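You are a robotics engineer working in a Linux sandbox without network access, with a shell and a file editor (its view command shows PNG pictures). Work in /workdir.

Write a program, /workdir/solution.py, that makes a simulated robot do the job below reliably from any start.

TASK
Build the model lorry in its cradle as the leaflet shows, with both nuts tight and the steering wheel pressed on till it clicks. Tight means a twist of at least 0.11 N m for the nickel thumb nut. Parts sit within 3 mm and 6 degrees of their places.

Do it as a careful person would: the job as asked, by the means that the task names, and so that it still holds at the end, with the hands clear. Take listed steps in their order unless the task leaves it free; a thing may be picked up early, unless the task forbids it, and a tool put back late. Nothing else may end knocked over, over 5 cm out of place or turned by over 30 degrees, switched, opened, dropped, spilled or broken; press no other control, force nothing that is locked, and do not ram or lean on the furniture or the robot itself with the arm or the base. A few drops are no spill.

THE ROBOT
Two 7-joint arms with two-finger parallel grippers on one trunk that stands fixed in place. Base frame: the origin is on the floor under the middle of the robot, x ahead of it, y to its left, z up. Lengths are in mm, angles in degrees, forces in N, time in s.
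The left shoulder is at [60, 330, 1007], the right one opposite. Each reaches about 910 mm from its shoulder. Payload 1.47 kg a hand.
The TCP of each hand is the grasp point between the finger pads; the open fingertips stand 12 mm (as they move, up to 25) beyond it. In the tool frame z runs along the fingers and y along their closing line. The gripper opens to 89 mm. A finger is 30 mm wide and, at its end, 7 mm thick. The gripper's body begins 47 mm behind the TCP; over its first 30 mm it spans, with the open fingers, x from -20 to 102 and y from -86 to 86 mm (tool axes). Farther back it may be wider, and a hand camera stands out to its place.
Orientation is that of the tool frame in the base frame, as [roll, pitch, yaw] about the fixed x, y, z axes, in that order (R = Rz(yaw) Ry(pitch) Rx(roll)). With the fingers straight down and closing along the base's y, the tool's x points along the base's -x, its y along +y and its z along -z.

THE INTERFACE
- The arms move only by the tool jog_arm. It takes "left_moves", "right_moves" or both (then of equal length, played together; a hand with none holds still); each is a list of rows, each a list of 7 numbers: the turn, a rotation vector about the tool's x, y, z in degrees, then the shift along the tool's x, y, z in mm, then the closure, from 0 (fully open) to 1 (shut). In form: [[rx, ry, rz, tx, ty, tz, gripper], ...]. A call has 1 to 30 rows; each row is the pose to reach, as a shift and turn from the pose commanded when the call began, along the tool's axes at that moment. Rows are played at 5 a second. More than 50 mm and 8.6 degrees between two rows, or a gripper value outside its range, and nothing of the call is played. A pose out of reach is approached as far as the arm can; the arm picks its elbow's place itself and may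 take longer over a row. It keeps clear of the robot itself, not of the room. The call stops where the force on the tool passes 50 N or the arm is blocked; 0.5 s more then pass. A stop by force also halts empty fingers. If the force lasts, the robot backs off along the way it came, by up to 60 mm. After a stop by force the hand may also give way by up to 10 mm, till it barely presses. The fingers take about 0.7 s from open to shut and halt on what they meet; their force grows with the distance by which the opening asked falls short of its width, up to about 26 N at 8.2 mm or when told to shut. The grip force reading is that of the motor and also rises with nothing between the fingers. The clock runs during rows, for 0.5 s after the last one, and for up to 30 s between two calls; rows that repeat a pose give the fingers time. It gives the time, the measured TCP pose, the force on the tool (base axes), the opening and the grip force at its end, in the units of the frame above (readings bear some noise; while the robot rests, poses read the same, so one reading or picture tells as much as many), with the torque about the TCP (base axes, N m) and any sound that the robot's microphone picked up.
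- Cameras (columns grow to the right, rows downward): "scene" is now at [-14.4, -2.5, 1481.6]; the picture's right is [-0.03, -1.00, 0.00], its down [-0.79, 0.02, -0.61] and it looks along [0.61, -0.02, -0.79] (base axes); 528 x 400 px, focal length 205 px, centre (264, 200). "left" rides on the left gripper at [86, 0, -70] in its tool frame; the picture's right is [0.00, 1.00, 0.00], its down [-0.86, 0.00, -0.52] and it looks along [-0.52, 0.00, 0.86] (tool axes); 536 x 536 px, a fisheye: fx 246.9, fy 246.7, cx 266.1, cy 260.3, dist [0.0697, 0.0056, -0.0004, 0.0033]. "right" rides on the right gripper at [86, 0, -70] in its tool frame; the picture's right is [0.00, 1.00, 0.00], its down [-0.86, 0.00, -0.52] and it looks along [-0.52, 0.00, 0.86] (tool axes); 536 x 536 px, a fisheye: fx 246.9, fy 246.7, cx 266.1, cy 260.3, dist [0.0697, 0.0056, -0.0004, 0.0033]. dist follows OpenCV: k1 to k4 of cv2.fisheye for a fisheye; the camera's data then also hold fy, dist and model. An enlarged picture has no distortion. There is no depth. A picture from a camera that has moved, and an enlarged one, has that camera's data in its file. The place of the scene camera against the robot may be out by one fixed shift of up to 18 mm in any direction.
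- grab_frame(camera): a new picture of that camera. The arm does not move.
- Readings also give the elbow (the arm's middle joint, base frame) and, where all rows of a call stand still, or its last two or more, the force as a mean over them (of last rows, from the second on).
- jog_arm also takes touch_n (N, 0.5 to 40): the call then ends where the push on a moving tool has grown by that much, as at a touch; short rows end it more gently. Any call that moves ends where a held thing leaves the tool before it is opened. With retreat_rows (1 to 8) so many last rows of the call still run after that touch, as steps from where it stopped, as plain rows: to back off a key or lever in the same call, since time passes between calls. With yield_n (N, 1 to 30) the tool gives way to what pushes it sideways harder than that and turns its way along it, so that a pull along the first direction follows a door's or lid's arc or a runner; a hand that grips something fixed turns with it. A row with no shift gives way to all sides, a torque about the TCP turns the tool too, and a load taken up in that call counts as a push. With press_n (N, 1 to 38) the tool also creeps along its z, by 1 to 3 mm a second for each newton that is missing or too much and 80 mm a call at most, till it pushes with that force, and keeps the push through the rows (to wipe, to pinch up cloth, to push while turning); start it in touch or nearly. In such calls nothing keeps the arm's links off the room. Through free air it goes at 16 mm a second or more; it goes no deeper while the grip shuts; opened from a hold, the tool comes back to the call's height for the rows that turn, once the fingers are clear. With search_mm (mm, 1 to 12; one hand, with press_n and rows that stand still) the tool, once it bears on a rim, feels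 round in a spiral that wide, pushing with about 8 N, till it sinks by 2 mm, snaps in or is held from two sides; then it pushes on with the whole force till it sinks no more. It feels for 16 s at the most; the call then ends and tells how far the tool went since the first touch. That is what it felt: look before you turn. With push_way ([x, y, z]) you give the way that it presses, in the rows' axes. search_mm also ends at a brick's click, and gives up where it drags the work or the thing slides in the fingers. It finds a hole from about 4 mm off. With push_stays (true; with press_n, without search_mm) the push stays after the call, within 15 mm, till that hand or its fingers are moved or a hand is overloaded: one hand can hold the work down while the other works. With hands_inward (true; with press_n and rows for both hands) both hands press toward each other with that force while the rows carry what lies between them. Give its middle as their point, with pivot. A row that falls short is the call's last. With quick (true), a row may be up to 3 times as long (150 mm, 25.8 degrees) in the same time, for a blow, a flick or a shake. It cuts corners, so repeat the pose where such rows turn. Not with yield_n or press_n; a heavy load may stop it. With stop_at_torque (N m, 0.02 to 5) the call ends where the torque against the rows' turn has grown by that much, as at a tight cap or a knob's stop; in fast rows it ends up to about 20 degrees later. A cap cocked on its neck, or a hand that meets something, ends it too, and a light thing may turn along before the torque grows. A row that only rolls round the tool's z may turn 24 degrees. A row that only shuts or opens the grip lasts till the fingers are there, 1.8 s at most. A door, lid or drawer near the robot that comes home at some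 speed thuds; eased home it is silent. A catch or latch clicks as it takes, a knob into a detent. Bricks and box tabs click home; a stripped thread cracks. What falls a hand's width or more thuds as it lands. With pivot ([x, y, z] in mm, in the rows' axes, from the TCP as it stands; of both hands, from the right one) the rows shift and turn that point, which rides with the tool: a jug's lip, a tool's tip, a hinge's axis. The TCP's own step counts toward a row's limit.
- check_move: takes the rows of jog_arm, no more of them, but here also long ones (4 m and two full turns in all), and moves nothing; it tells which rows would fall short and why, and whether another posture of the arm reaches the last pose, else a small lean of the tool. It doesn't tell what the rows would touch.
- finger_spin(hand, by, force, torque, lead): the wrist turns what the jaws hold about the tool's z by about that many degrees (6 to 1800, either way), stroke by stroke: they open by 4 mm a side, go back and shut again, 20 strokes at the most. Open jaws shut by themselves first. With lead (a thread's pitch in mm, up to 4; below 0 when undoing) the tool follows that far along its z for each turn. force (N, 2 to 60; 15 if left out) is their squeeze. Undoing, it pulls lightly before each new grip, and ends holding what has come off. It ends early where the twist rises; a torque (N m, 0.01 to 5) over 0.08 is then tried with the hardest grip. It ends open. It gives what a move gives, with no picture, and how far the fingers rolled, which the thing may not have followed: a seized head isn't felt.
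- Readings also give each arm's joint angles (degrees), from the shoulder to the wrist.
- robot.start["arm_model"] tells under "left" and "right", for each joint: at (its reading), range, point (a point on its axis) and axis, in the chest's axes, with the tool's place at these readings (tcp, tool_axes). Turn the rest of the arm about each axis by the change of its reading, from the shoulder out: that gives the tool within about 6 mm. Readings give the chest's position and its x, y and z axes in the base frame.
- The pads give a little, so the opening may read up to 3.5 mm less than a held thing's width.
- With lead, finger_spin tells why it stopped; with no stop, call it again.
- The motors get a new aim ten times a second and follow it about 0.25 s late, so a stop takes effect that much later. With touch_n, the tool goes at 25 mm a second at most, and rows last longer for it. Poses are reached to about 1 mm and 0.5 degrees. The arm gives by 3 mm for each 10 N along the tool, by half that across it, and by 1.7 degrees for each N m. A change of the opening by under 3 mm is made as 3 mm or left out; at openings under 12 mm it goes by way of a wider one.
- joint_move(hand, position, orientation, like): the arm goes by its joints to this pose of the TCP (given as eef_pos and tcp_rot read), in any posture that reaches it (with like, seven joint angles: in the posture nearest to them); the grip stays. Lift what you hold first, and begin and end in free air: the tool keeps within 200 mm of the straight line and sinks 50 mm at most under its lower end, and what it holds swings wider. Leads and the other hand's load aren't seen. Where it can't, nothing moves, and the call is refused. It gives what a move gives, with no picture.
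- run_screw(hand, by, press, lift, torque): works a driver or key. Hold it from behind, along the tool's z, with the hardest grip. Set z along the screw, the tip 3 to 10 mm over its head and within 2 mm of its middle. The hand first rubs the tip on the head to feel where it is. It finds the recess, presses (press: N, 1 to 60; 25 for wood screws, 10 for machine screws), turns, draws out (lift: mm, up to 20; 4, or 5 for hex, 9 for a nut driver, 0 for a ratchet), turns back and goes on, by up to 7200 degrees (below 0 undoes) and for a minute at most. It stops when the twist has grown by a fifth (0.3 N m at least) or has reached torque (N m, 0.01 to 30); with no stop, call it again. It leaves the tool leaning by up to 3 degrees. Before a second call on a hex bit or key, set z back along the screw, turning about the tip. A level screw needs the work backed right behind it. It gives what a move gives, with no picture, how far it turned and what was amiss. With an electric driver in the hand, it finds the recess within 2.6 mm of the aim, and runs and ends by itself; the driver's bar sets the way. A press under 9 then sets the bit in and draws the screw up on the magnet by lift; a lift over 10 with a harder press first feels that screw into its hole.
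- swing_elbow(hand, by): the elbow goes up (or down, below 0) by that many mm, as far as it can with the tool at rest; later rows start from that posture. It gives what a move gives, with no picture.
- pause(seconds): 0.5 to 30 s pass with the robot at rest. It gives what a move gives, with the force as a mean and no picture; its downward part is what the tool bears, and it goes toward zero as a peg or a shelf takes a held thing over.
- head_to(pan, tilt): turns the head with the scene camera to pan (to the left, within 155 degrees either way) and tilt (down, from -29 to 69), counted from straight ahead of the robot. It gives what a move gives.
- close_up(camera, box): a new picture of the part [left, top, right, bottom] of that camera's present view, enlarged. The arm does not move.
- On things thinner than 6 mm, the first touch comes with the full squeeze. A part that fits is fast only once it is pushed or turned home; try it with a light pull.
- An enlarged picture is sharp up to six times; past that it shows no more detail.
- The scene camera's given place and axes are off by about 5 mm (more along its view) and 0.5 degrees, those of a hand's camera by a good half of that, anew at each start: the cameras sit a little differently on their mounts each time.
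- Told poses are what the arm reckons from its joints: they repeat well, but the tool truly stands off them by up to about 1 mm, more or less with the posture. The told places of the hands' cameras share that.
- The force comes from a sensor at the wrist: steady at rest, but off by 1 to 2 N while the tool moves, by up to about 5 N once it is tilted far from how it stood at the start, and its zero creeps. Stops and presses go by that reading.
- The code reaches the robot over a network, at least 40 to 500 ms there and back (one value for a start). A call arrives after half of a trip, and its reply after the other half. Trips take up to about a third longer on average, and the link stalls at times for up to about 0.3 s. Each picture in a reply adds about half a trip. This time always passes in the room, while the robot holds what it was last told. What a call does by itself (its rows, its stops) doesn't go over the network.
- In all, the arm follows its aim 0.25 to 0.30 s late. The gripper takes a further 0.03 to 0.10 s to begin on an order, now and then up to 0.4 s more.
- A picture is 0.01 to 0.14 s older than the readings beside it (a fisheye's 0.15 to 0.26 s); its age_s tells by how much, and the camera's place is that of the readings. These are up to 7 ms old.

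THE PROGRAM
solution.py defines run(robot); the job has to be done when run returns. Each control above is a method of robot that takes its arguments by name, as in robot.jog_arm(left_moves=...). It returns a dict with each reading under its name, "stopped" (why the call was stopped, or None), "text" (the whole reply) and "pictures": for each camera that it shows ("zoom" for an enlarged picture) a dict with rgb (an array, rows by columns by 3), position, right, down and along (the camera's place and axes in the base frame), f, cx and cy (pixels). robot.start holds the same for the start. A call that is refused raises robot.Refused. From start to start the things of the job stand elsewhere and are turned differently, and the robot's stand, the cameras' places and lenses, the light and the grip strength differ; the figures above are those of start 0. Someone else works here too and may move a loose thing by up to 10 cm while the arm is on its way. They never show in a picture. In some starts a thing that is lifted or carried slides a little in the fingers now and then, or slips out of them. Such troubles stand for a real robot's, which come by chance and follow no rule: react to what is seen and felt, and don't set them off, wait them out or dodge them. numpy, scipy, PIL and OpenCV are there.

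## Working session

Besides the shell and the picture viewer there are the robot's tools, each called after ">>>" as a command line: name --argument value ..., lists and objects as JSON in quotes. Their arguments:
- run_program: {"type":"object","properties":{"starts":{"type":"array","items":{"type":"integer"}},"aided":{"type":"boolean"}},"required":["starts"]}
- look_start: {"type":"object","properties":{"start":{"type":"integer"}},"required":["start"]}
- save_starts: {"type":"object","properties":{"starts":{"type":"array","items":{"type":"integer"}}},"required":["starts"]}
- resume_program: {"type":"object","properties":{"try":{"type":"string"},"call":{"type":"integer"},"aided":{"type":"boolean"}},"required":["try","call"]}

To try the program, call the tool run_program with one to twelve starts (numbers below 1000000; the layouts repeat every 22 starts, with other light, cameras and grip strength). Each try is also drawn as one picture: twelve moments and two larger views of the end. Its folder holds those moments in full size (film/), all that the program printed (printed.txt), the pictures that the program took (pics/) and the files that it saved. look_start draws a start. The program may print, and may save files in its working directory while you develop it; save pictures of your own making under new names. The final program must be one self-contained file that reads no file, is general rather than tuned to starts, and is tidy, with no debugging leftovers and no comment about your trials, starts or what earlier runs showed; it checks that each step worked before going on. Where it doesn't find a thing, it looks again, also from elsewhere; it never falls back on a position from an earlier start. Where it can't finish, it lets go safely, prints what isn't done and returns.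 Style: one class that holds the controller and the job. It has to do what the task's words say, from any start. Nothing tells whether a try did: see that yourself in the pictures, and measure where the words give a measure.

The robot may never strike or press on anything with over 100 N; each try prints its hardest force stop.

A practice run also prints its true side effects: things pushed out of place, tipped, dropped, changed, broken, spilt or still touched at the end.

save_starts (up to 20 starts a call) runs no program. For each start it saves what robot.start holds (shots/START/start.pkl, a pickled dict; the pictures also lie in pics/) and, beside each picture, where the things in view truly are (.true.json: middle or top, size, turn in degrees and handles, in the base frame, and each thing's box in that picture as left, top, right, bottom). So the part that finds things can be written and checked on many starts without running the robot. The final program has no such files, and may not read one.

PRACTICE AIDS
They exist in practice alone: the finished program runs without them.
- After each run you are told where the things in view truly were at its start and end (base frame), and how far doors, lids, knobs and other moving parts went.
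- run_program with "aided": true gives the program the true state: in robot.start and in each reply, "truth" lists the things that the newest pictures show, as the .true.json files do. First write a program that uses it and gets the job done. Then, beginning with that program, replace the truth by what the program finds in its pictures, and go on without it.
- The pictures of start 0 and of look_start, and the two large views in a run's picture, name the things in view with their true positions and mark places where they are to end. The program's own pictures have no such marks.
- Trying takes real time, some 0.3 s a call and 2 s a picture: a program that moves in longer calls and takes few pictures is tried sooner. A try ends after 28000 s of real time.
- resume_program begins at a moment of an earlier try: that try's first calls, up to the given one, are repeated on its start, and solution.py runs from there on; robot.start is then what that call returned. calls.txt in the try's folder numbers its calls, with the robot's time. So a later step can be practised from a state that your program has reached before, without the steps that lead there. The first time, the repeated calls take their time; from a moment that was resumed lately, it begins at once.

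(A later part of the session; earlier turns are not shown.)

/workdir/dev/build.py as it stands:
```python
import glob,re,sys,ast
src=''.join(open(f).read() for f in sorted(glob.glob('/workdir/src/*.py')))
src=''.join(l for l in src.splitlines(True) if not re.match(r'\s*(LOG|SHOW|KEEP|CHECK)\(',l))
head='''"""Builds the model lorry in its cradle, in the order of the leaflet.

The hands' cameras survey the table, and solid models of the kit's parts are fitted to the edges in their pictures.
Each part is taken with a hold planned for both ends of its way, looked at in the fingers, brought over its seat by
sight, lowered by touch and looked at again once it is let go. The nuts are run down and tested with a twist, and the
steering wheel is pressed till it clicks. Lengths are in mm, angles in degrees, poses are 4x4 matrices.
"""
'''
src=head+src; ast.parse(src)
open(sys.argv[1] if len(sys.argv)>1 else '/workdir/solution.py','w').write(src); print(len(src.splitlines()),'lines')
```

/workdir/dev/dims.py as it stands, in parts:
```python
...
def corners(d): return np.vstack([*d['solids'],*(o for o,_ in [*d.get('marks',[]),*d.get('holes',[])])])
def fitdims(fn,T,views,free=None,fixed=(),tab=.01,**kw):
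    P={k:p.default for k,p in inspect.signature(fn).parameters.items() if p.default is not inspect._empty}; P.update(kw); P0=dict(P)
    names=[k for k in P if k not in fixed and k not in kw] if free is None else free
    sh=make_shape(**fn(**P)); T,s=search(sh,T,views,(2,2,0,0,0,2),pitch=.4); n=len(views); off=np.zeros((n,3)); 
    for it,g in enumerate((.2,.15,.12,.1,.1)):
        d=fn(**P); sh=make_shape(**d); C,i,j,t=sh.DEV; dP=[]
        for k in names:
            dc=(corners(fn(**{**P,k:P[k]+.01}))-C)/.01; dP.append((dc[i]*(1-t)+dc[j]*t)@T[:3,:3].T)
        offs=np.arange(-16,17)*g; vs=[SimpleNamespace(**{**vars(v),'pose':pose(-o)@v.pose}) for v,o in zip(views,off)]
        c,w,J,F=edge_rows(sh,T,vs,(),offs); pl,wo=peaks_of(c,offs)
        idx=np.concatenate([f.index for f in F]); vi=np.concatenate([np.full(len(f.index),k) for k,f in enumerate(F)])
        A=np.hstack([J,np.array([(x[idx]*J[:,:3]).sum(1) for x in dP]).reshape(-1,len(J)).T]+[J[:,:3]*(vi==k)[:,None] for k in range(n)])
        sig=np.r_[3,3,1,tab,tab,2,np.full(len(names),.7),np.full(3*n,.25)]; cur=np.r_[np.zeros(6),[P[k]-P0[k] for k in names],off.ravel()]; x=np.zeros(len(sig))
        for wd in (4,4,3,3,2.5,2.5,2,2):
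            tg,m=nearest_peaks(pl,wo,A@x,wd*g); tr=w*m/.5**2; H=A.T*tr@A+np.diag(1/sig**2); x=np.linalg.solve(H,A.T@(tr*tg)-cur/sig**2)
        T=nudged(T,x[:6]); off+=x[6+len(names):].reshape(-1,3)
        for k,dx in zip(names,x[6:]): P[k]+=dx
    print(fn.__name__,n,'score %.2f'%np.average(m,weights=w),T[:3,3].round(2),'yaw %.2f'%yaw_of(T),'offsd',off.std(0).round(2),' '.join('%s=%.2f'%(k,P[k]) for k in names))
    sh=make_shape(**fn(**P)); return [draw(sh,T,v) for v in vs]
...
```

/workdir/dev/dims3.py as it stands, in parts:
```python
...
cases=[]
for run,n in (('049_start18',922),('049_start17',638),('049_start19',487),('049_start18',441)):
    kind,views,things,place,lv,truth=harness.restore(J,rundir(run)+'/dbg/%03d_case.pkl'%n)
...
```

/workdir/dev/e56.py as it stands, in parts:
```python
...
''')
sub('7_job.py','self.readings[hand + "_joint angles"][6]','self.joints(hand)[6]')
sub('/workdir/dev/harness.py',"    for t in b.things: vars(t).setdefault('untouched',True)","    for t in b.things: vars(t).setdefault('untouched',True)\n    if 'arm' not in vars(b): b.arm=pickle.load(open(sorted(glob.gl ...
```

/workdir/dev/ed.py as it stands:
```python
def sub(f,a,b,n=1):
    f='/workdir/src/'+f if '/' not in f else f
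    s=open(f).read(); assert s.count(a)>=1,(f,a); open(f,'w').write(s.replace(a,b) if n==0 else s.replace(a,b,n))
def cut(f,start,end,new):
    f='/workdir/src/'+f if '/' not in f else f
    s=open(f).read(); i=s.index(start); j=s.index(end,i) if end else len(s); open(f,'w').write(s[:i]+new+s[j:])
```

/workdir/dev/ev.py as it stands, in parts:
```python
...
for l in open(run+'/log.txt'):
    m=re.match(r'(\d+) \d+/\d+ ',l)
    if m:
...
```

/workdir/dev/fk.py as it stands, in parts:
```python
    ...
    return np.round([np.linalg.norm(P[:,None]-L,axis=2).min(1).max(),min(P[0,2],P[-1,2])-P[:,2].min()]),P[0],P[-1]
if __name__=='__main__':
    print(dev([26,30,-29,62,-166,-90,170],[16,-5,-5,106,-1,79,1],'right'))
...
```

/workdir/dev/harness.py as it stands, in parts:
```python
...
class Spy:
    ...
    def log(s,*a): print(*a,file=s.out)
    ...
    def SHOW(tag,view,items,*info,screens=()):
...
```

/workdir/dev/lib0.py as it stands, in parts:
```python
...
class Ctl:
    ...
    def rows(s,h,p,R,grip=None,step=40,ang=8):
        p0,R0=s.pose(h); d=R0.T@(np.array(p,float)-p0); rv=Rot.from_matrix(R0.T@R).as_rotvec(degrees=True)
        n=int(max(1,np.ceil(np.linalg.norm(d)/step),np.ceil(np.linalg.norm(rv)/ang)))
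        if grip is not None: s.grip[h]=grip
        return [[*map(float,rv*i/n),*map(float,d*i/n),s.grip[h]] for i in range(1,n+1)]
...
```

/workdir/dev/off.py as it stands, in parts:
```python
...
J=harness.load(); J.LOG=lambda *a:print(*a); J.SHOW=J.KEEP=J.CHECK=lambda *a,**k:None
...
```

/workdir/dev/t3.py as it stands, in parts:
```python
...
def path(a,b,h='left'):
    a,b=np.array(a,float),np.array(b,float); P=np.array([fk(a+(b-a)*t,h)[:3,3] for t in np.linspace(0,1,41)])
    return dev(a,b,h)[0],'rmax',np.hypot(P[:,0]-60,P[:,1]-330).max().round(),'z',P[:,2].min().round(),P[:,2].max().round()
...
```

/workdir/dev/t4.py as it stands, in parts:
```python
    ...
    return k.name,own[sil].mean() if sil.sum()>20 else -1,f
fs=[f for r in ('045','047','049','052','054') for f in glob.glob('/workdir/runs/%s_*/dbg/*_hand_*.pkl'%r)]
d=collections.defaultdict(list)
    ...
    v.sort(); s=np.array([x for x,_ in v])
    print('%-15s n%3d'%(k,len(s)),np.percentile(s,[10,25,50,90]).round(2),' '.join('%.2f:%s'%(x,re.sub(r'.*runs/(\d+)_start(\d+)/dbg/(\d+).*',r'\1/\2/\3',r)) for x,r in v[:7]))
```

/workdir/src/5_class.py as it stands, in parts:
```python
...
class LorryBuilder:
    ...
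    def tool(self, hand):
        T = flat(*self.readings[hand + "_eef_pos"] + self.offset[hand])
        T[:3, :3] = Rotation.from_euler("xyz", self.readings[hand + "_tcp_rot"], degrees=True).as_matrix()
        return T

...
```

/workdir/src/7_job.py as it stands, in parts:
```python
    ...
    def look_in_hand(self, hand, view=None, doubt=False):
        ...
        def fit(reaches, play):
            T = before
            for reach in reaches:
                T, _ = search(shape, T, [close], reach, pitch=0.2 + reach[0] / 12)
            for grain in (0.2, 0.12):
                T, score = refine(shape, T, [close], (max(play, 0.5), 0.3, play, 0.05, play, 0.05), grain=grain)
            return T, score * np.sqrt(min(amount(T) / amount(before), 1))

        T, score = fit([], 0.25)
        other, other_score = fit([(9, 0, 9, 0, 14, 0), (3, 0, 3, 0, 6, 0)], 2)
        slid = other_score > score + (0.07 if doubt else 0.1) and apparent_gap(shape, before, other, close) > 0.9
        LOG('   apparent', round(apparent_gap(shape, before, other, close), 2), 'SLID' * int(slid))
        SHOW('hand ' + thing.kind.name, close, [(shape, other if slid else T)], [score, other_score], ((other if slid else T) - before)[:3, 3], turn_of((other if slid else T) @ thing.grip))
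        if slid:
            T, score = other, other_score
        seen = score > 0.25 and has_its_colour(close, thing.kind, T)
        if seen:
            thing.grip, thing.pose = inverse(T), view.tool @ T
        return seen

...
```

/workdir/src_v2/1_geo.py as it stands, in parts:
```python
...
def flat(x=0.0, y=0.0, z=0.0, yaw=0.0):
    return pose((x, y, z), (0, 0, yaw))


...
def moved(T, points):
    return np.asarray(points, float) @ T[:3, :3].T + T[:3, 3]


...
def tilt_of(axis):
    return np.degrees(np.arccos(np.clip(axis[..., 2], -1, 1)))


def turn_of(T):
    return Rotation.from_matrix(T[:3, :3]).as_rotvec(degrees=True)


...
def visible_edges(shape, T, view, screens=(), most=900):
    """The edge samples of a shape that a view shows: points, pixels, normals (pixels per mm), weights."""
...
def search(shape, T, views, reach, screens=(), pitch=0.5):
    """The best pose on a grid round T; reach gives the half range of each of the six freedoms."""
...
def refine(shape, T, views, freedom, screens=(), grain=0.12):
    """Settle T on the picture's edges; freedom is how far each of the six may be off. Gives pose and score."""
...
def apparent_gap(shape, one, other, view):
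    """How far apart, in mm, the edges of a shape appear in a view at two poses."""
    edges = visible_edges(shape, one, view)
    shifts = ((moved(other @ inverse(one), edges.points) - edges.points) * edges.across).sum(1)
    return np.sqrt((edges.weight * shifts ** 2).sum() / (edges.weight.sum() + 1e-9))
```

View /workdir/m1.png

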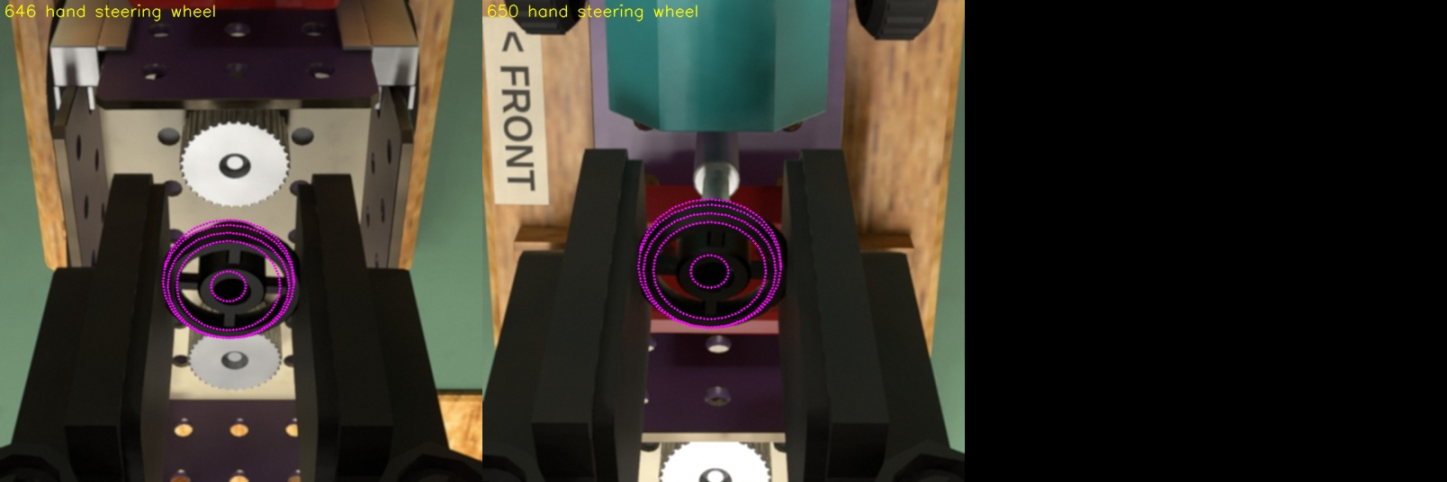

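```bash
cd /workdir && cat dev/stat1.py dev/off.py; sed -n '/^def visible_edges/,$p' src/1_geo.py
```

```text
import glob,re,collections,numpy as np,sys
d=collections.defaultdict(list)
for f in sorted(glob.glob('runs/04[0-9]_*/log.txt'))+sorted(glob.glob('runs/0[5-9][0-9]_*/log.txt')):
    for l in open(f,errors='ignore'):
        m=re.match(r'\s+(%s) ([a-z ]+) \[([-\d. ]+)\]'%sys.argv[1],l)
        if m: d[m[2]].append((max(map(float,m[3].split()[:int(sys.argv[2])])),f[5:-8]))
for k,v in d.items():
    v.sort(); s=np.array([x for x,_ in v])
    print('%-15s n%3d'%(k,len(s)),np.percentile(s,[10,25,50,90]).round(2),' '.join('%.2f:%s'%(x,r.replace('_start','/')) for x,r in v[:9]))
import sys,pickle,glob,types,time,cv2; sys.path.insert(0,'/workdir/dev')
import harness,numpy as np
from show import mont,lab
J=harness.load(); J.LOG=lambda *a:print(*a); J.SHOW=J.KEEP=J.CHECK=lambda *a,**k:None
def rundir(run): return min(glob.glob('/workdir/runs/%s*'%run),key=len)
def state(run,call):
    st,extra=harness.restore(J,rundir(run)+'/state_%03d.pkl'%call)
    b=J.LorryBuilder.__new__(J.LorryBuilder); vars(b).update(st); harness.upgrade(J,b); return b,types.SimpleNamespace(**extra)
def dbg(run,pat): return [pickle.load(open(f,'rb')) for f in sorted(glob.glob(rundir(run)+'/dbg/'+pat+'*.pkl'))]
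def draw(view,items,screens=(),col=(255,0,255)):
    im=view.rgb.copy()
    for sh,T in items:
        for u in J.visible_edges(sh,T,view,screens,600).pixels: cv2.circle(im,tuple(np.round(u*8).astype(int)),6,col,-1,cv2.LINE_AA,3)
    return im
def visible_edges(shape, T, view, screens=(), most=900):
    """The edge samples of a shape that a view shows: points, pixels, normals (pixels per mm), weights."""
    eye = view.pose[:3, 3]
    towards = moved(inverse(T), eye) - shape.points
    front_a, front_b = (shape.side_a * towards).sum(1) > 0, (shape.side_b * towards).sum(1) > 0
    weight = np.where(front_a != front_b, 1.0, front_a * shape.crease) * shape.span
    index = np.flatnonzero(weight > 0)
    points = moved(T, shape.points[index])
    pixels = project(view, points)
    inside = ((pixels > 3) & (pixels < np.array(view.rgb.shape[1::-1]) - 4)).all(1)
    index, points, pixels = index[inside], points[inside], pixels[inside]
    keep = np.flatnonzero(~hidden(points, eye, [(shape, T), *screens, *view.screens]))
    keep = keep[np.linspace(0, len(keep) - 1, min(len(keep), most)).astype(int)]
    index, points, pixels = index[keep], points[keep], pixels[keep]
    across = np.cross(shape.along[index] @ T[:3, :3].T, points - eye)
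    length = np.linalg.norm(across, axis=1) + 1e-9
    across /= length[:, None]
    tangent = project(view, points + 0.01 * shape.along[index] @ T[:3, :3].T) - pixels
    tangent /= np.linalg.norm(tangent, axis=1, keepdims=True) + 1e-12
    normal = tangent[:, ::-1] * [1, -1]
    normal *= ((project(view, points + 0.01 * across) - pixels) * normal).sum(1, keepdims=True) * 100
    weight = weight[index] * length / np.linalg.norm(points - eye, axis=1)
    return SimpleNamespace(points=points, pixels=pixels, across=across, normal=normal, weight=weight, index=index)


def edge_strength(view, edges, offsets):
    """Colour contrast (0 to 1) across each edge sample at the given offsets in mm."""
    if not len(edges.points):
        return np.zeros((0, len(offsets)), np.float32)
    pitch = (offsets[1] - offsets[0]) * np.median(np.linalg.norm(edges.normal, axis=1))
    blur = max(0.8, 0.7 * pitch)
    image = cv2.GaussianBlur(view.rgb.astype(np.float32), (0, 0), blur)
    unit = edges.normal / (np.linalg.norm(edges.normal, axis=1, keepdims=True) + 1e-9)
    spots = edges.pixels[:, None] + offsets[:, None] * edges.normal[:, None]

    def sample(shift):
        maps = [(spots + (shift * unit + side * unit[:, ::-1] * [1, -1])[:, None]).astype(np.float32)
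                for side in (-2 * blur, 0, 2 * blur)]
        return sum(cv2.remap(image, m, None, cv2.INTER_LINEAR, borderMode=cv2.BORDER_REPLICATE) for m in maps) / 3

    ahead, behind = sample(blur), sample(-blur)
    step, level = ahead - behind, (ahead + behind) / 2 + 12
    brightness = level.mean(2, keepdims=True)
    shade = step.mean(2, keepdims=True) / brightness
    tint = (step - shade * level) / brightness
    contrast = shade[..., 0] ** 2 + 3 * (tint ** 2).sum(2)
    if view.mask is None:
        return np.sqrt(contrast)
    return np.sqrt(contrast) * cv2.remap(view.mask, spots.astype(np.float32), None, cv2.INTER_LINEAR)


def edge_rows(shape, T, views, screens, offsets, most=900):
    """Contrast profiles of all visible samples, their weights and how they move with the pose."""
    found = [visible_edges(shape, T, view, screens, most) for view in views]
    contrast = np.vstack([edge_strength(view, edges, offsets) for view, edges in zip(views, found)])
    across = np.vstack([edges.across for edges in found])
    lever = np.vstack([edges.points for edges in found]) - T[:3, 3]
    slopes = np.hstack([across, np.radians(np.cross(lever, across))])
    return contrast, np.concatenate([edges.weight for edges in found]), slopes, found


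def saturated(contrast):
    return contrast ** 2 / (contrast ** 2 + 0.1 ** 2)


def search(shape, T, views, reach, screens=(), pitch=0.5):
    """The best pose on a grid round T; reach gives the half range of each of the six freedoms."""
    radius = np.linalg.norm(shape.corners - shape.corners.mean(0), axis=1).max()
    unit = np.repeat([1.0, np.radians(radius)], 3)
    counts = np.round(np.asarray(reach) * unit / pitch).astype(int)
    grid = np.array(list(itertools.product(*(range(-n, n + 1) for n in counts)))) * pitch / unit
    half = int(np.linalg.norm(counts[:3]) + counts[3:].sum()) + 3
    contrast, weight, slopes, _ = edge_rows(shape, T, views, screens, np.arange(-half, half + 1) * pitch, 400)
    if len(weight) < 8:
        return T, 0.0
    gain = saturated(contrast)
    gain = (gain - 0.7 * cv2.blur(gain, (7, 1))) * weight[:, None] / weight.sum()
    rows = (np.arange(len(weight)) * gain.shape[1])[:, None]
    scores = np.concatenate([
        gain.ravel()[rows + np.clip(np.rint(slopes @ part.T / pitch).astype(int) + half, 0, 2 * half)].sum(0)
        for part in np.array_split(grid, len(grid) // 2000 + 1)])
    return nudged(T, grid[scores.argmax()]), scores.max()


def peaks_of(contrast, offsets):
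    """Sub-sample places of the profiles' maxima and their worth (0 where there is no maximum)."""
    left, middle, right = contrast[:, :-2], contrast[:, 1:-1], contrast[:, 2:]
    top = (middle > left) & (middle >= right)
    shift = np.where(top, (left - right) / np.minimum(2 * (left - 2 * middle + right), -1e-9), 0)
    return offsets[1:-1] + shift * (offsets[1] - offsets[0]), top * saturated(middle)


def nearest_peaks(places, worth, expected, width):
    merit = worth * np.exp(-0.5 * ((places - expected[:, None]) / width) ** 2)
    best = merit.argmax(1)
    rows = np.arange(len(best))
    return places[rows, best], merit[rows, best]


def refine(shape, T, views, freedom, screens=(), grain=0.12):
    """Settle T on the picture's edges; freedom is how far each of the six may be off. Gives pose and score."""
    freedom, offsets = np.asarray(freedom, float), np.arange(-16, 17) * grain
    total, score = np.zeros(6), 0.0
    for widths in ((6, 5, 4, 3), (3, 2.5, 2, 2, 2)):
        contrast, weight, slopes, _ = edge_rows(shape, T, views, screens, offsets)
        if len(weight) < 8:
            return T, 0.0
        places, worth = peaks_of(contrast, offsets)
        step = np.zeros(6)
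        for width in np.repeat(widths, 2):
            target, merit = nearest_peaks(places, worth, slopes @ step, width * grain)
            trust = weight * merit / (6 * grain) ** 2
            stiff = 1 / (freedom + 1e-6) ** 2
            step = np.linalg.solve(slopes.T * trust @ slopes + np.diag(stiff), slopes.T @ (trust * target) - stiff * total)
        T, total, score = nudged(T, step), total + step, np.average(merit, weights=weight)
    return T, score


def apparent_gap(shape, one, other, view):
    """How far apart, in mm, the edges of a shape appear in a view at two poses."""
    edges = visible_edges(shape, one, view)
    shifts = ((moved(other @ inverse(one), edges.points) - edges.points) * edges.across).sum(1)
    return np.sqrt((edges.weight * shifts ** 2).sum() / (edges.weight.sum() + 1e-9))
```

```bash
cd /workdir/dev && cat > t5.py <<'E'
from off import *
import re,collections
kinds={s.kind.name:s.kind for s in J.LEAFLET}
def nums(s): return np.array(list(map(float,s.replace(',',' ').split())))
def cases():
    out=[]
    for d in sorted(glob.glob('/workdir/runs/04[1-9]_*')+glob.glob('/workdir/runs/0[5-9][0-9]_*')):
        if not os.path.exists(d+'/log.txt'): continue
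        n=0; truth=None; files={os.path.basename(f) for f in glob.glob(d+'/dbg/*_hand_*.pkl')}; num=0
        lines=open(d+'/log.txt',errors='ignore').read().splitlines()
        pend=sorted(files,key=lambda f:int(f.split('_')[0])); k=0; rows=[]
        for l in lines:
            m=re.match(r'(\d+) \d+/\d+ ',l)
            if m: truth=None
            m=re.match(r'\s+truth in hand \[(.*)\] tilt (\S+)',l)
            if m: truth=(nums(m[1]),m[2])
            m=re.match(r'\s+hand ([a-z ]+) \[(.*?)\] \[(.*?)\] \[(.*?)\]',l)
            if m: rows.append((m[1],nums(m[2]),nums(m[3]),nums(m[4]),truth))
        if len(rows)!=len(pend): print('skip',d,len(rows),len(pend)); continue
        for r,f in zip(rows,pend):
            if r[4] is not None and np.linalg.norm(r[4][0])<110: out.append((d+'/dbg/'+f,*r))
    return out
import os
if __name__=='__main__':
    c=cases(); pickle.dump(c,open('/workdir/dev/handcases.pkl','wb')); print(len(c),collections.Counter(x[1] for x in c))
E
python3 t5.py; grep -n "def nudged" -A4 ../src/1_geo.py; grep -n "def turn_of" -A3 ../src/1_geo.py;  grep -n "middle" ../src/2_parts.py
```

```text
702 Counter({'wheel set': 147, 'side board': 101, 'end board': 82, 'nut': 66, 'load bed': 44, 'radiator': 44, 'chassis': 43, 'seat': 40, 'steering wheel': 40, 'bonnet': 34, 'cab': 31, 'roof': 30})
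53:def nudged(T, step):
54-    """T shifted by step[:3] and turned about its own origin by step[3:], in its parent's axes."""
55-    out = pose(turn=step[3:6]) @ T
56-    out[:3, 3] = T[:3, 3] + step[:3]
57-    return out
49:def turn_of(T):
50-    return Rotation.from_matrix(T[:3, :3]).as_rotvec(degrees=True)
51-
52-
4:# Each thing has its origin in the middle of its underside; x points to the lorry's front.
144:    middle = np.array([0, 0, np.mean([shape.solids[0][:, 2].min(), shape.solids[0][:, 2].max()])])
147:        alike = combined(alike, turns(flip, HALF_TURN, middle[2]))
149:        alike = combined(alike, turns(spin, np.arange(-75, 91, 15), middle[2]))
151:                           alike=alike, spin=spin, middle=middle, sides=sides_of(shape), clarity=clarity,
```

```bash
cd /workdir/dev && cat > t6.py <<'E'
from t5 import *
from multiprocessing import Pool
from scipy.spatial.transform import Rotation as R
C=pickle.load(open('handcases.pkl','rb'))
def load(c):
    v,(T,)=pickle.load(open(c[0],'rb')); k=kinds[c[1]]
    B=T.copy(); B[:3,3]-=c[3]; B[:3,:3]=R.from_rotvec(c[4],degrees=True).as_matrix().T@T[:3,:3]
    v.mask=None
    return v,k,B,T
def centre(k): return (k.shape.corners.min(0)+k.shape.corners.max(0))/2
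def variant(name,close,k,before):
    shape=k.shape
    def amount(T): return J.visible_edges(shape,T,close,most=9000).weight.sum()+1e-9
    def fit(start,reaches,play,y=0.3):
        T=start
        for reach in reaches: T,_=J.search(shape,T,[close],reach,pitch=0.2+reach[0]/12)
        for grain in (0.2,0.12): T,score=J.refine(shape,T,[close],(max(play,0.5),y,play,0.05,play,0.05),grain=grain)
        return T,score*np.sqrt(min(amount(T)/amount(before),1))
    if name=='old':
        a=fit(before,[],0.25); b=fit(before,[(9,0,9,0,14,0),(3,0,3,0,6,0)],2)
    if name=='y':
        a=max(fit(before,[],0.25,0.5),fit(before,[(1.2,1.2,0,0,0,0)],0.25,0.5),key=lambda f:f[1])
        s=J.flat(0,(a[0]-before)[1,3])@before
        b=fit(s,[(9,0,9,0,14,0),(3,0.9,3,0,6,0)],2,0.5)
    return a,b,J.apparent_gap(shape,a[0] if name!='old' else before,b[0],close)
def one(c):
    v,k,B,T=load(c)
    return {n:variant(n,v,k,B) for n in sys.argv[1:]}
if __name__=='__main__':
    t=time.time()
    with Pool(2) as p: res=p.map(one,C,8)
    for n in sys.argv[1:]: pickle.dump([r[n] for r in res],open('hand_%s.pkl'%n,'wb'))
    print(time.time()-t)
E
cat > t7.py <<'E'
from t6 import *
def report(name,margin=0.1,gap=0.9,verbose=False,rule=None):
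    res=pickle.load(open('hand_%s.pkl'%name,'rb')); d=collections.defaultdict(list)
    for c,(a,b,g) in zip(C,res):
        k=kinds[c[1]]; slid=(b[1]>a[1]+margin and g>gap) if rule is None else rule(k,a,b,g); T,s=b if slid else a
        d[c[1]].append((J.moved(T,centre(k))-c[5][0],J.moved(a[0],centre(k))-c[5][0],slid,s,c,a[1],b[1]))
    tot=0
    for k,v in d.items():
        e=np.array([x[0] for x in v]); ea=np.array([x[1] for x in v]); m=np.median(e,0); e=e-m; ea=ea-m
        bad=(abs(e[:,0])>2.2)|(abs(e[:,2])>3.5); tot+=bad.sum()
        print('%-15s n%3d med'%(k,len(v)),m.round(1),'mad',(1.48*np.median(abs(e),0)).round(2),'slid',sum(x[2] for x in v),'bad',bad.sum(),'score %.2f'%np.median([x[3] for x in v]))
        if verbose:
            for i in np.flatnonzero(bad): x=v[i]; print('      ',re.sub(r'.*runs/(\d+)_start(\d+)/dbg/(\d+).*',r'\1/\2/\3',x[4][0]),e[i].round(1),'stay',ea[i].round(1),'S' if x[2] else '-','%.2f %.2f'%x[5:7],'tilt',x[4][5][1])
    print(name,'total bad',tot)
if __name__=='__main__':
    for n in sys.argv[2:]: report(n,verbose=int(sys.argv[1]))
E
python3 t6.py old y && python3 t7.py 0 old y
```

```text
315.27109360694885
wheel set       n147 med [-0.3 -0.1  0.4] mad [0.7  0.82 0.57] slid 0 bad 0 score 0.56
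chassis         n 43 med [-0.5 -0.2  0.7] mad [0.56 0.56 0.6 ] slid 1 bad 0 score 0.76
load bed        n 44 med [-0.5  0.1  0.7] mad [0.77 0.63 0.68] slid 0 bad 0 score 0.62
nut             n 66 med [-0.6  0.6 -0.4] mad [1.72 1.14 1.67] slid 2 bad 24 score 0.58
end board       n 82 med [-0.1 -0.2  0.2] mad [0.66 0.79 0.66] slid 0 bad 1 score 0.58
side board      n101 med [-0.   0.2  0.2] mad [0.84 0.74 0.95] slid 1 bad 16 score 0.57
seat            n 40 med [ 0.1 -0.   0.3] mad [0.69 0.56 0.59] slid 4 bad 4 score 0.63
bonnet          n 34 med [-0.4  0.2  0.5] mad [0.72 0.63 0.52] slid 0 bad 1 score 0.67
radiator        n 44 med [-0.4  0.4 -1. ] mad [0.94 0.86 0.69] slid 2 bad 2 score 0.75
steering wheel  n 40 med [-0.   0.5  0.2] mad [0.91 0.68 0.68] slid 1 bad 2 score 0.79
cab             n 31 med [-0.5 -0.1  0.8] mad [0.61 0.8  0.52] slid 2 bad 0 score 0.72
roof            n 30 med [0.3 0.3 0.3] mad [0.7  0.72 0.68] slid 1 bad 1 score 0.54
old total bad 51
wheel set       n147 med [-0.3 -0.1  0.5] mad [0.7  0.83 0.59] slid 0 bad 0 score 0.56
chassis         n 43 med [-0.5 -0.2  0.7] mad [0.56 0.56 0.62] slid 0 bad 0 score 0.76
load bed        n 44 med [-0.5  0.1  0.7] mad [0.77 0.63 0.7 ] slid 0 bad 0 score 0.62
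nut             n 66 med [-0.6  0.6 -0.4] mad [1.71 1.13 1.67] slid 2 bad 24 score 0.58
end board       n 82 med [-0.1 -0.2  0.2] mad [0.76 0.79 0.66] slid 0 bad 1 score 0.58
side board      n101 med [-0.   0.2  0.2] mad [0.86 0.72 0.96] slid 2 bad 17 score 0.57
seat            n 40 med [ 0.1 -0.1  0.3] mad [0.68 0.81 0.58] slid 4 bad 4 score 0.63
bonnet          n 34 med [-0.4  0.2  0.5] mad [0.73 0.62 0.51] slid 0 bad 1 score 0.67
radiator        n 44 med [-0.4  0.4 -1. ] mad [0.91 0.86 0.67] slid 2 bad 2 score 0.76
steering wheel  n 40 med [-0.   0.5  0.2] mad [0.91 0.84 0.7 ] slid 1 bad 2 score 0.79
cab             n 31 med [-0.3 -0.1  0.8] mad [0.58 0.79 0.54] slid 1 bad 0 score 0.72
roof            n 30 med [0.3 0.3 0.2] mad [0.79 0.65 0.75] slid 0 bad 2 score 0.54
y total bad 53
```

```bash
cd /workdir/dev && python3 t7.py 1 y | awk '/^nut/{s=1} /^end board/{s=0} !s' | cut -c1-150 | grep -v "^wheel\|^chassis\|^load"; python3 t7.py 1 old | tail -9
```

```text
end board       n 82 med [-0.1 -0.2  0.2] mad [0.76 0.79 0.66] slid 0 bad 1 score 0.58
       049/17/366 [-5.3  1.8  0.4] stay [-5.3  1.8  0.4] - 0.78 0.80 tilt 14
side board      n101 med [-0.   0.2  0.2] mad [0.86 0.72 0.96] slid 2 bad 17 score 0.57
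       047/10/410 [1.8 0.1 7.8] stay [-0.1  0.1 -0.3] S 0.56 0.67 tilt 1
       047/8/545 [ 2.2  0.7 -3.7] stay [ 2.2  0.7 -3.7] - 0.60 0.51 tilt 0
       047/8/575 [ 2.1 -0.7 -4.4] stay [ 2.1 -0.7 -4.4] - 0.62 0.60 tilt 1
       047/8/610 [ 1.1  0.8 -4.4] stay [ 1.1  0.8 -4.4] - 0.59 0.54 tilt 2
       047/8/613 [ 1.   0.8 -3.9] stay [ 1.   0.8 -3.9] - 0.68 0.50 tilt 2
       047/8/655 [ 2.8 -0.  -3.4] stay [ 2.8 -0.  -3.4] - 0.70 0.69 tilt 0
       047/8/658 [ 0.1 -1.1 -5.6] stay [ 0.1 -1.1 -5.6] - 0.52 0.48 tilt 8
       047/8/844 [ 2.1  0.1 -6.3] stay [ 2.1  0.1 -6.3] - 0.50 0.58 tilt 1
       047/8/847 [ 0.8 -0.3 -6.6] stay [ 0.8 -0.3 -6.6] - 0.48 0.46 tilt 0
       047/8/879 [  9.9  -0.7 -14.9] stay [ 0.5 -0.7 -6.7] S 0.47 0.58 tilt 3
       047/8/882 [-0.6 -0.7 -6.7] stay [-0.6 -0.7 -6.7] - 0.57 0.50 tilt 3
       049/17/656 [ 31.3  -1.5 -24.6] stay [ 31.3  -1.5 -24.6] - 0.34 0.34 tilt 0
       049/17/659 [ 32.1  -1.  -23.9] stay [ 32.1  -1.  -23.9] - 0.41 0.38 tilt 0
       049/17/688 [ 30.9  -0.5 -25.4] stay [ 30.9  -0.5 -25.4] - 0.35 0.32 tilt 0
       049/17/691 [ 31.5  -1.4 -23.6] stay [ 31.5  -1.4 -23.6] - 0.42 0.39 tilt 0
       049/17/720 [ 30.5  -0.3 -24.5] stay [ 30.5  -0.3 -24.5] - 0.41 0.39 tilt 0
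       049/17/723 [ 30.2  -1.4 -24.1] stay [ 30.2  -1.4 -24.1] - 0.45 0.38 tilt 0
seat            n 40 med [ 0.1 -0.1  0.3] mad [0.68 0.81 0.58] slid 4 bad 4 score 0.63
       054/14/441 [ 4.8  0.5 -6.4] stay [  7.4  -0.  -11.9] S 0.21 0.35 tilt 36
       054/14/444 [ 8.7 -0.9  7.3] stay [ 5.4  0.5 -1.6] S 0.21 0.46 tilt 47
       054/14/446 [10.3 -1.2  6.7] stay [10.3 -1.2  6.7] - 0.47 0.48 tilt 46
       054/14/448 [11.2 -1.5 -2.4] stay [10.4 -1.1  7.1] S 0.18 0.49 tilt 47
bonnet          n 34 med [-0.4  0.2  0.5] mad [0.73 0.62 0.51] slid 0 bad 1 score 0.67
       054/14/573 [-2.3 -0.2 -0.2] stay [-2.3 -0.2 -0.2] - 0.73 0.75 tilt 0
radiator        n 44 med [-0.4  0.4 -1. ] mad [0.91 0.86 0.67] slid 2 bad 2 score 0.76
       054/20/788 [-2.4  0.   1.3] stay [-2.4  0.   1.3] - 0.58 0.60 tilt 0
       054/20/854 [-2.9 -0.4  1.1] stay [-2.9 -0.4  1.1] - 0.58 0.57 tilt 1
steering wheel  n 40 med [-0.   0.5  0.2] mad [0.91 0.84 0.7 ] slid 1 bad 2 score 0.79
       054/4/646 [-4.8  0.7  5.2] stay [0.3 0.  4.1] S 0.37 0.55 tilt 0
       054/4/650 [-9.8 -0.  10.3] stay [-9.8 -0.  10.3] - 0.48 0.66 tilt 13
cab             n 31 med [-0.3 -0.1  0.8] mad [0.58 0.79 0.54] slid 1 bad 0 score 0.72
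roof            n 30 med [0.3 0.3 0.2] mad [0.79 0.65 0.75] slid 0 bad 2 score 0.54
       054/4/750 [ 2.3  0.5 -2.4] stay [ 2.3  0.5 -2.4] - 0.40 0.48 tilt 0
       054/4/753 [ 3.1 -0.  -2.5] stay [ 3.1 -0.  -2.5] - 0.29 0.45 tilt 1
y total bad 53
       054/20/788 [-2.3  0.   1.2] stay [-2.3  0.   1.2] - 0.58 0.60 tilt 0
       054/20/854 [-2.9 -0.4  1.1] stay [-2.9 -0.4  1.1] - 0.58 0.60 tilt 1
steering wheel  n 40 med [-0.   0.5  0.2] mad [0.91 0.68 0.68] slid 1 bad 2 score 0.79
       054/4/646 [-9.8  0.1  9.8] stay [0.3 0.  4.1] S 0.37 0.51 tilt 0
       054/4/650 [-9.8  0.  10.3] stay [-9.8  0.  10.3] - 0.48 0.65 tilt 13
cab             n 31 med [-0.5 -0.1  0.8] mad [0.61 0.8  0.52] slid 2 bad 0 score 0.72
roof            n 30 med [0.3 0.3 0.3] mad [0.7  0.72 0.68] slid 1 bad 1 score 0.54
       054/4/750 [ 2.3  0.5 -2.4] stay [ 2.3  0.5 -2.4] - 0.40 0.47 tilt 0
old total bad 51
```

```bash
cd /workdir/dev && cat > t8.py <<'E'
from t6 import *
prev=None
E=[]
for c in C:
    v,k,B,T=load(c); e=c[5][0]-J.moved(B,centre(k)); E.append(e)
    tilt=J.tilt_of((v.tool@B)[:3,2]) if 'tool' in vars(v) else -1
    same=prev is not None and prev[0].split('/dbg')[0]==c[0].split('/dbg')[0] and prev[1]==c[1] and int(re.search(r'dbg/(\d+)',c[0])[1])-int(re.search(r'dbg/(\d+)',prev[0])[1])<8
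    d=c[5][0]-prev[5][0] if same else e
    if np.hypot(d[0],d[2])>2.6 and c[1]!='nut': print(re.sub(r'.*runs/(\d+)_start(\d+)/dbg/(\d+).*',r'\1/\2/\3',c[0]),c[1],'later' if same else 'first',d.round(1),'truth',c[5],'model tilt %.0f'%tilt)
    prev=c
E
python3 t8.py
```

```text
047/13/487 radiator first [ 0.8 -0.5  3. ] truth (array([12.85, -0.39, 14.92]), '0') model tilt 0
047/7/899 radiator first [0.8 1.3 7.4] truth (array([12.71,  1.29, 19.01]), '0') model tilt 0
047/8/440 end board first [-0.4  1.   3. ] truth (array([-0.5 ,  0.95, 35.78]), '2') model tilt 0
047/8/475 end board first [-0.5  0.5  2.6] truth (array([-0.65,  0.85, 35.33]), '1') model tilt 0
047/8/545 side board later [ 0.2 -0.5  4.3] truth (array([-0.33, -0.74, 35.55]), '0') model tilt 180
047/8/575 side board first [-0.7  0.6  4.3] truth (array([-0.21,  0.77, 36.28]), '1') model tilt 180
047/8/610 side board first [-1.  -0.9  4.3] truth (array([-0.42, -0.75, 36.27]), '2') model tilt 180
047/8/655 side board first [-1.3 -0.1  3.3] truth (array([-1.17, -0.12, 33.79]), '0') model tilt 180
047/8/658 side board later [1.3 1.5 2.3] truth (array([ 0.14,  1.42, 36.05]), '8') model tilt 180
047/8/844 side board first [-0.9 -0.5  6.2] truth (array([-0.59, -0.01, 36.74]), '1') model tilt 180
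047/8/879 side board first [-0.5  0.6  6.5] truth (array([-0.32,  0.87, 37.11]), '3') model tilt 180
049/17/656 side board first [-30.4   1.1  24.4] truth (array([-22.77,   1.12,  49.33]), '0') model tilt 180
049/17/688 side board first [-29.6   0.3  25.3] truth (array([-21.91,   0.05,  50.2 ]), '0') model tilt 180
049/17/720 side board first [-30.4   0.2  24.4] truth (array([-22.56,  -0.06,  49.32]), '0') model tilt 179
054/14/441 seat first [-5.8  0.1 11.7] truth (array([ 3.93,  0.09, 28.95]), '36') model tilt 0
054/14/444 seat later [-0.7 -0.2 -3.5] truth (array([ 3.23, -0.07, 25.45]), '47') model tilt 0
054/2/609 cab later [1.  0.4 3.7] truth (array([ 0.24,  0.63, 47.47]), '0') model tilt 0
054/20/788 radiator first [ 2.6 -0.3 -0.3] truth (array([-13.76,  -0.3 ,  14.33]), '0') model tilt 0
054/20/854 radiator first [ 3.9  0.2 -0. ] truth (array([-12.32,   0.17,  14.36]), '1') model tilt 0
054/4/646 steering wheel first [-0.2 -0.6 -4.3] truth (array([ 4.62, -0.56, 17.25]), '0') model tilt 0
054/4/750 roof first [-0.4 -1.   2.8] truth (array([-0.3 , -1.02, 23.1 ]), '0') model tilt 0
```

```bash
cd /workdir/dev && python3 - <<'E'
s=open('t6.py').read()
s=s.replace("    return a,b,J.apparent_gap(","    if name=='z':\n        a=fit(before,[(0,0,7,0,0,0)],0.25); return a,J.apparent_gap(shape,before,a[0],close)\n    return a,b,J.apparent_gap(")
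open('t6.py','w').write(s)
E
python3 t6.py z; cat > t9.py <<'E'
from t7 import *
old=pickle.load(open('hand_old.pkl','rb')); z=pickle.load(open('hand_z.pkl','rb'))
def run(m1,m2,g1,verbose=False):
    d=collections.defaultdict(list)
    for c,(a,b,g),(s,gs) in zip(C,old,z):
        k=kinds[c[1]]
        if c[1]=='nut' or '049_start17' in c[0] and c[1]=='side board': continue
        opts=[(a[1],a[0],'-'),(s[1]-m1 if gs>g1 else 0,s[0],'Z'),(b[1]-m2 if g>0.9 else 0,b[0],'S')]
        sc,T,w=max(opts,key=lambda o:o[0]); d[c[1]].append((J.moved(T,centre(k))-c[5][0],w,c,(a[1],s[1],b[1],gs,g)))
    bad=0; sq=0; cnt=collections.Counter()
    for k,v in d.items():
        e=np.array([x[0] for x in v]); e-=np.median(e,0); b=(abs(e[:,0])>2.2)|(abs(e[:,2])>3.5); bad+=b.sum(); sq+=np.minimum(e[:,0]**2,9).sum()
        for x,ee,bb in zip(v,e,b):
            cnt[x[1]]+=1
            if verbose and (bb or x[1]!='-'): print(re.sub(r'.*runs/(\d+)_start(\d+)/dbg/(\d+).*',r'\1/\2/\3',x[2][0]),k,x[1],ee.round(1),np.round(x[3],2),'BAD'*int(bb))
    print(m1,m2,g1,'bad',bad,'sq %.0f'%sq,dict(cnt))
for m1 in (9,0.06,0.03,0.0,-0.02):
    for m2 in (0.1,0.14):
        for g1 in (0.9,1.3): run(m1,m2,g1)
run(0.02,0.12,1.1,True)
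E
python3 t9.py
```

```text
20.07763385772705
9 0.1 0.9 bad 21 sq 403 {'-': 607, 'S': 12}
9 0.1 1.3 bad 21 sq 403 {'-': 607, 'S': 12}
9 0.14 0.9 bad 20 sq 400 {'-': 608, 'S': 11}
9 0.14 1.3 bad 20 sq 400 {'-': 608, 'S': 11}
0.06 0.1 0.9 bad 19 sq 387 {'-': 606, 'S': 7, 'Z': 6}
0.06 0.1 1.3 bad 19 sq 387 {'-': 606, 'S': 8, 'Z': 5}
0.06 0.14 0.9 bad 18 sq 387 {'-': 607, 'S': 3, 'Z': 9}
0.06 0.14 1.3 bad 18 sq 384 {'-': 607, 'S': 5, 'Z': 7}
0.03 0.1 0.9 bad 19 sq 387 {'-': 606, 'S': 6, 'Z': 7}
0.03 0.1 1.3 bad 19 sq 387 {'-': 606, 'S': 7, 'Z': 6}
0.03 0.14 0.9 bad 18 sq 387 {'-': 607, 'S': 2, 'Z': 10}
0.03 0.14 1.3 bad 18 sq 384 {'-': 607, 'S': 4, 'Z': 8}
0.0 0.1 0.9 bad 19 sq 391 {'-': 605, 'S': 4, 'Z': 10}
0.0 0.1 1.3 bad 19 sq 387 {'-': 606, 'S': 6, 'Z': 7}
0.0 0.14 0.9 bad 18 sq 387 {'-': 606, 'S': 1, 'Z': 12}
0.0 0.14 1.3 bad 18 sq 383 {'-': 607, 'S': 3, 'Z': 9}
-0.02 0.1 0.9 bad 19 sq 391 {'-': 605, 'S': 3, 'Z': 11}
-0.02 0.1 1.3 bad 19 sq 387 {'-': 606, 'S': 5, 'Z': 8}
-0.02 0.14 0.9 bad 18 sq 387 {'-': 606, 'S': 1, 'Z': 12}
-0.02 0.14 1.3 bad 18 sq 383 {'-': 607, 'S': 3, 'Z': 9}
054/19/145 chassis S [0.3 0.2 0.4] [0.48 0.51 0.77 1.37 1.  ] 
049/17/366 end board - [-5.3  1.7  0.4] [0.77 0.77 0.81 0.06 0.08] BAD
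047/8/545 side board - [ 0.8  0.6 -3.7] [0.6  0.62 0.51 0.38 1.98] BAD
047/8/575 side board - [ 0.8 -0.8 -4.4] [0.61 0.62 0.58 0.3  1.33] BAD
047/8/610 side board - [ 1.1  0.8 -4.4] [0.59 0.53 0.54 0.42 1.11] BAD
047/8/613 side board - [ 1.   0.7 -3.8] [0.68 0.66 0.5  0.66 1.79] BAD
047/8/658 side board - [ 0.1 -1.2 -5.6] [0.52 0.47 0.48 0.77 1.62] BAD
047/8/844 side board - [ 0.8  0.1 -6.3] [0.49 0.57 0.51 0.43 0.31] BAD
047/8/847 side board - [ 0.8 -0.3 -6.6] [0.48 0.5  0.45 0.58 1.39] BAD
047/8/879 side board - [ 0.5 -0.7 -6.6] [0.46 0.42 0.53 0.45 0.91] BAD
047/8/882 side board - [ 0.4 -0.8 -6.7] [0.57 0.58 0.56 0.7  1.65] BAD
047/13/398 seat S [1.  1.6 0.2] [0.52 0.56 0.7  2.04 1.96] 
054/14/441 seat Z [ 5.6 -0.2 -5.8] [0.19 0.3  0.35 3.22 3.02] BAD
054/14/444 seat Z [ 4.6  0.3 -5.7] [0.22 0.36 0.44 2.1  7.58] BAD
054/14/446 seat - [10.2 -0.1  6.9] [0.44 0.45 0.44 0.74 0.88] BAD
054/14/448 seat S [ 3.5 -0.2  8.4] [0.16 0.41 0.51 3.21 3.51] BAD
054/14/573 bonnet - [-2.3 -0.2 -0.2] [0.73 0.73 0.75 0.08 0.15] BAD
047/13/487 radiator Z [0.  0.1 1.7] [0.54 0.76 0.77 1.43 1.44] 
047/7/899 radiator Z [-0.4 -1.9 -0.7] [0.34 0.54 0.58 2.01 2.09] 
054/20/788 radiator - [-2.3  0.   1.2] [0.58 0.59 0.6  0.17 0.2 ] BAD
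054/20/854 radiator - [-2.9 -0.4  1.2] [0.58 0.58 0.6  0.29 0.29] BAD
054/4/646 steering wheel Z [0.3 0.7 0.4] [0.37 0.71 0.51 1.98 1.93] 
054/4/650 steering wheel - [-9.8  0.  10.3] [0.48 0.48 0.65 0.01 0.62] BAD
054/18/513 cab Z [-0.   0.7  0.1] [0.5  0.65 0.65 1.12 1.13] 
054/2/609 cab Z [-0.6 -0.2  1.4] [0.31 0.7  0.71 2.   2.01] 
054/4/750 roof Z [ 0.4  1.4 -0. ] [0.4  0.48 0.47 1.98 1.98] 
054/4/753 roof S [0.1 0.7 1. ] [0.29 0.36 0.43 0.95 1.17] 
0.02 0.12 1.1 bad 18 sq 384 {'-': 607, 'S': 4, 'Z': 8}
```

```bash
cd /workdir/dev && python3 - <<'E'
from ed import *
cut('7_job.py','''        T, score = fit([], 0.25)''','''        seen = score > 0.25 and''','''        kept = fit([], 0.25)
        sunk, slid = fit([(0, 0, 7, 0, 0, 0)], 0.25), fit([(9, 0, 9, 0, 14, 0), (3, 0, 3, 0, 6, 0)], 2)
        fits = [(0, kept)] + [(margin, found) for margin, found in ((0.03, sunk), (0.08 if doubt else 0.12, slid))
                              if apparent_gap(shape, before, found[0], close) > 1]
        T, score = max(fits, key=lambda fit: fit[1][1] - fit[0])[1]
        LOG('   apparent', round(apparent_gap(shape, before, T, close), 2), 'SLID' * int(T is not kept[0]))
        SHOW('hand ' + thing.kind.name, close, [(shape, T)], [kept[1], sunk[1], slid[1]], (T - before)[:3, 3], turn_of(T @ thing.grip))
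''')
E
sed -n '/def look_in_hand/,/def guides_of/p' ../src/7_job.py; cd ..; python3 dev/build.py
```

```text
    def look_in_hand(self, hand, view=None, doubt=False):
        """Correct where the held thing sits in the fingers, in case it has slid; tells whether it is seen there."""
        thing = self.held
        thing.pose = self.tool(hand) @ inverse(thing.grip)
        if view is None or thing.kind.size < 35:
            view = self.portrait(hand, thing)
        close, shape, before = seen_from(view, view.tool), thing.kind.shape, inverse(thing.grip)

        def amount(T):
            return visible_edges(shape, T, close, most=9000).weight.sum() + 1e-9

        def fit(reaches, play):
            T = before
            for reach in reaches:
                T, _ = search(shape, T, [close], reach, pitch=0.2 + reach[0] / 12)
            for grain in (0.2, 0.12):
                T, score = refine(shape, T, [close], (max(play, 0.5), 0.3, play, 0.05, play, 0.05), grain=grain)
            return T, score * np.sqrt(min(amount(T) / amount(before), 1))

        kept = fit([], 0.25)
        sunk, slid = fit([(0, 0, 7, 0, 0, 0)], 0.25), fit([(9, 0, 9, 0, 14, 0), (3, 0, 3, 0, 6, 0)], 2)
        fits = [(0, kept)] + [(margin, found) for margin, found in ((0.03, sunk), (0.08 if doubt else 0.12, slid))
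                              if apparent_gap(shape, before, found[0], close) > 1]
        T, score = max(fits, key=lambda fit: fit[1][1] - fit[0])[1]
        LOG('   apparent', round(apparent_gap(shape, before, T, close), 2), 'SLID' * int(T is not kept[0]))
        SHOW('hand ' + thing.kind.name, close, [(shape, T)], [kept[1], sunk[1], slid[1]], (T - before)[:3, 3], turn_of(T @ thing.grip))
        seen = score > 0.25 and has_its_colour(close, thing.kind, T)
        if seen:
            thing.grip, thing.pose = inverse(T), view.tool @ T
        return seen

    def guides_of(self, step):
2218 lines
```

>>> run_program --starts '[20,12]'

```text
start 20: the program ran to its end; ended at 1435 s after 655 calls; force stops 0; side effects: none; picture: runs/056_start20/film.png
truly, at the start (base frame, mm): wheel set middle [399.0, 263.0, 759.0], turned -141.0 degrees; wheel set middle [467.0, 116.0, 759.0], turned -81.0 degrees; wheel set middle [644.0, -81.0, 759.0], turned 28.0 degrees; lorry chassis middle [392.0, -51.0, 767.0], turned -108.0 degrees; brass radiator middle [589.0, 143.0, 757.0], turned -85.0 degrees; teal bonnet middle [659.0, 128.0, 755.0], turned -167.0 degrees; red seat middle [595.0, 273.0, 753.0], turned 82.0 degrees; cream cab middle [504.0, 228.0, 769.0], turned -135.0 degrees; teal cab roof middle [833.0, 180.0, 747.0], turned -101.0 degrees; load bed middle [392.0, -232.0, 753.0], turned -90.0 degrees; side board middle [527.0, -230.0, 758.0], turned -99.0 degrees; side board middle [563.0, -236.0, 758.0], turned -99.0 degrees; end board middle [598.0, -241.0, 758.0], turned -99.0 degrees; end board middle [634.0, -247.0, 758.0], turned -99.0 degrees; steering wheel middle [566.0, 180.0, 744.0], turned -142.0 degrees; nickel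 thumb nut middle [629.0, 63.0, 745.0], turned -87.0 degrees
truly, at the end (base frame, mm): wheel set middle [533.0, 63.0, 769.0], turned -90.0 degrees; wheel set middle [533.0, -31.0, 769.0], turned -90.0 degrees; wheel set middle [533.0, -74.0, 769.0], turned 90.0 degrees; lorry chassis middle [534.0, -5.0, 789.0], turned -90.0 degrees; brass radiator middle [534.0, 90.0, 802.0], turned 90.0 degrees; teal bonnet middle [534.0, 65.0, 800.0], turned 90.0 degrees; red seat middle [534.0, 14.0, 798.0], turned -90.0 degrees; cream cab middle [534.0, 24.0, 808.0], turned 90.0 degrees; teal cab roof middle [534.0, 24.0, 838.0], turned -89.0 degrees; load bed middle [534.0, -53.0, 798.0], turned -89.0 degrees; side board middle [508.0, -54.0, 809.0], turned -89.0 degrees; side board middle [560.0, -53.0, 809.0], turned 91.0 degrees; end board middle [533.0, -1.0, 809.0], turned 1.0 degrees; end board middle [535.0, -105.0, 809.0], turned 1.0 degrees; steering wheel middle [534.0, 33.0, 812.0], turned 38.0 degrees; nickel thumb nut middle [534.0, -79.0, 800.0], turned -72.0 degrees
Setback: the fingers missed the load bed.
Setback: the end board slipped out of the fingers.
Setback: the end board slipped out of the fingers.
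The lorry is built.

start 12: the program ran to its end; ended at 1152 s after 583 calls; force stops 0; side effects: none; picture: runs/056_start12/film.png
truly, at the start (base frame, mm): wheel set middle [360.0, 33.0, 759.0], turned -158.0 degrees; wheel set middle [495.0, 72.0, 759.0], turned -42.0 degrees; wheel set middle [433.0, 89.0, 759.0], turned -130.0 degrees; lorry chassis middle [486.0, -80.0, 767.0], turned -45.0 degrees; brass radiator middle [584.0, -79.0, 757.0], turned -67.0 degrees; teal bonnet middle [726.0, 56.0, 755.0], turned 63.0 degrees; red seat middle [606.0, 179.0, 753.0], turned 33.0 degrees; cream cab middle [578.0, 333.0, 769.0], turned 102.0 degrees; teal cab roof middle [542.0, 218.0, 747.0], turned -131.0 degrees; load bed middle [734.0, -256.0, 753.0], turned -71.0 degrees; side board middle [782.0, -149.0, 758.0], turned -47.0 degrees; side board middle [808.0, -124.0, 758.0], turned -47.0 degrees; end board middle [835.0, -99.0, 758.0], turned -47.0 degrees; end board middle [861.0, -75.0, 758.0], turned -47.0 degrees; steering wheel middle [676.0, 140.0, 744.0], turned -20.0 degrees; nickel thumb nut middle [641.0, -133.0, 745.0], turned 142.0 degrees
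truly, at the end (base frame, mm): wheel set middle [647.0, -35.0, 769.0], turned -45.0 degrees; wheel set middle [677.0, -65.0, 769.0], turned -45.0 degrees; wheel set middle [580.0, 32.0, 769.0], turned -45.0 degrees; lorry chassis middle [629.0, -16.0, 789.0], turned -45.0 degrees; brass radiator middle [562.0, 51.0, 802.0], turned 135.0 degrees; teal bonnet middle [580.0, 33.0, 800.0], turned -45.0 degrees; red seat middle [616.0, -2.0, 798.0], turned -45.0 degrees; cream cab middle [608.0, 5.0, 808.0], turned -45.0 degrees; teal cab roof middle [608.0, 5.0, 838.0], turned 135.0 degrees; load bed middle [663.0, -50.0, 798.0], turned -44.0 degrees; side board middle [681.0, -31.0, 809.0], turned -44.0 degrees; side board middle [645.0, -68.0, 809.0], turned -44.0 degrees; end board middle [629.0, -17.0, 808.0], turned -134.0 degrees; end board middle [700.0, -86.0, 809.0], turned -134.0 degrees; steering wheel middle [602.0, 11.0, 812.0], turned 56.0 degrees; nickel thumb nut middle [682.0, -68.0, 800.0], turned 14.0 degrees
Setback: the bonnet is not where it was.
The lorry is built.
```

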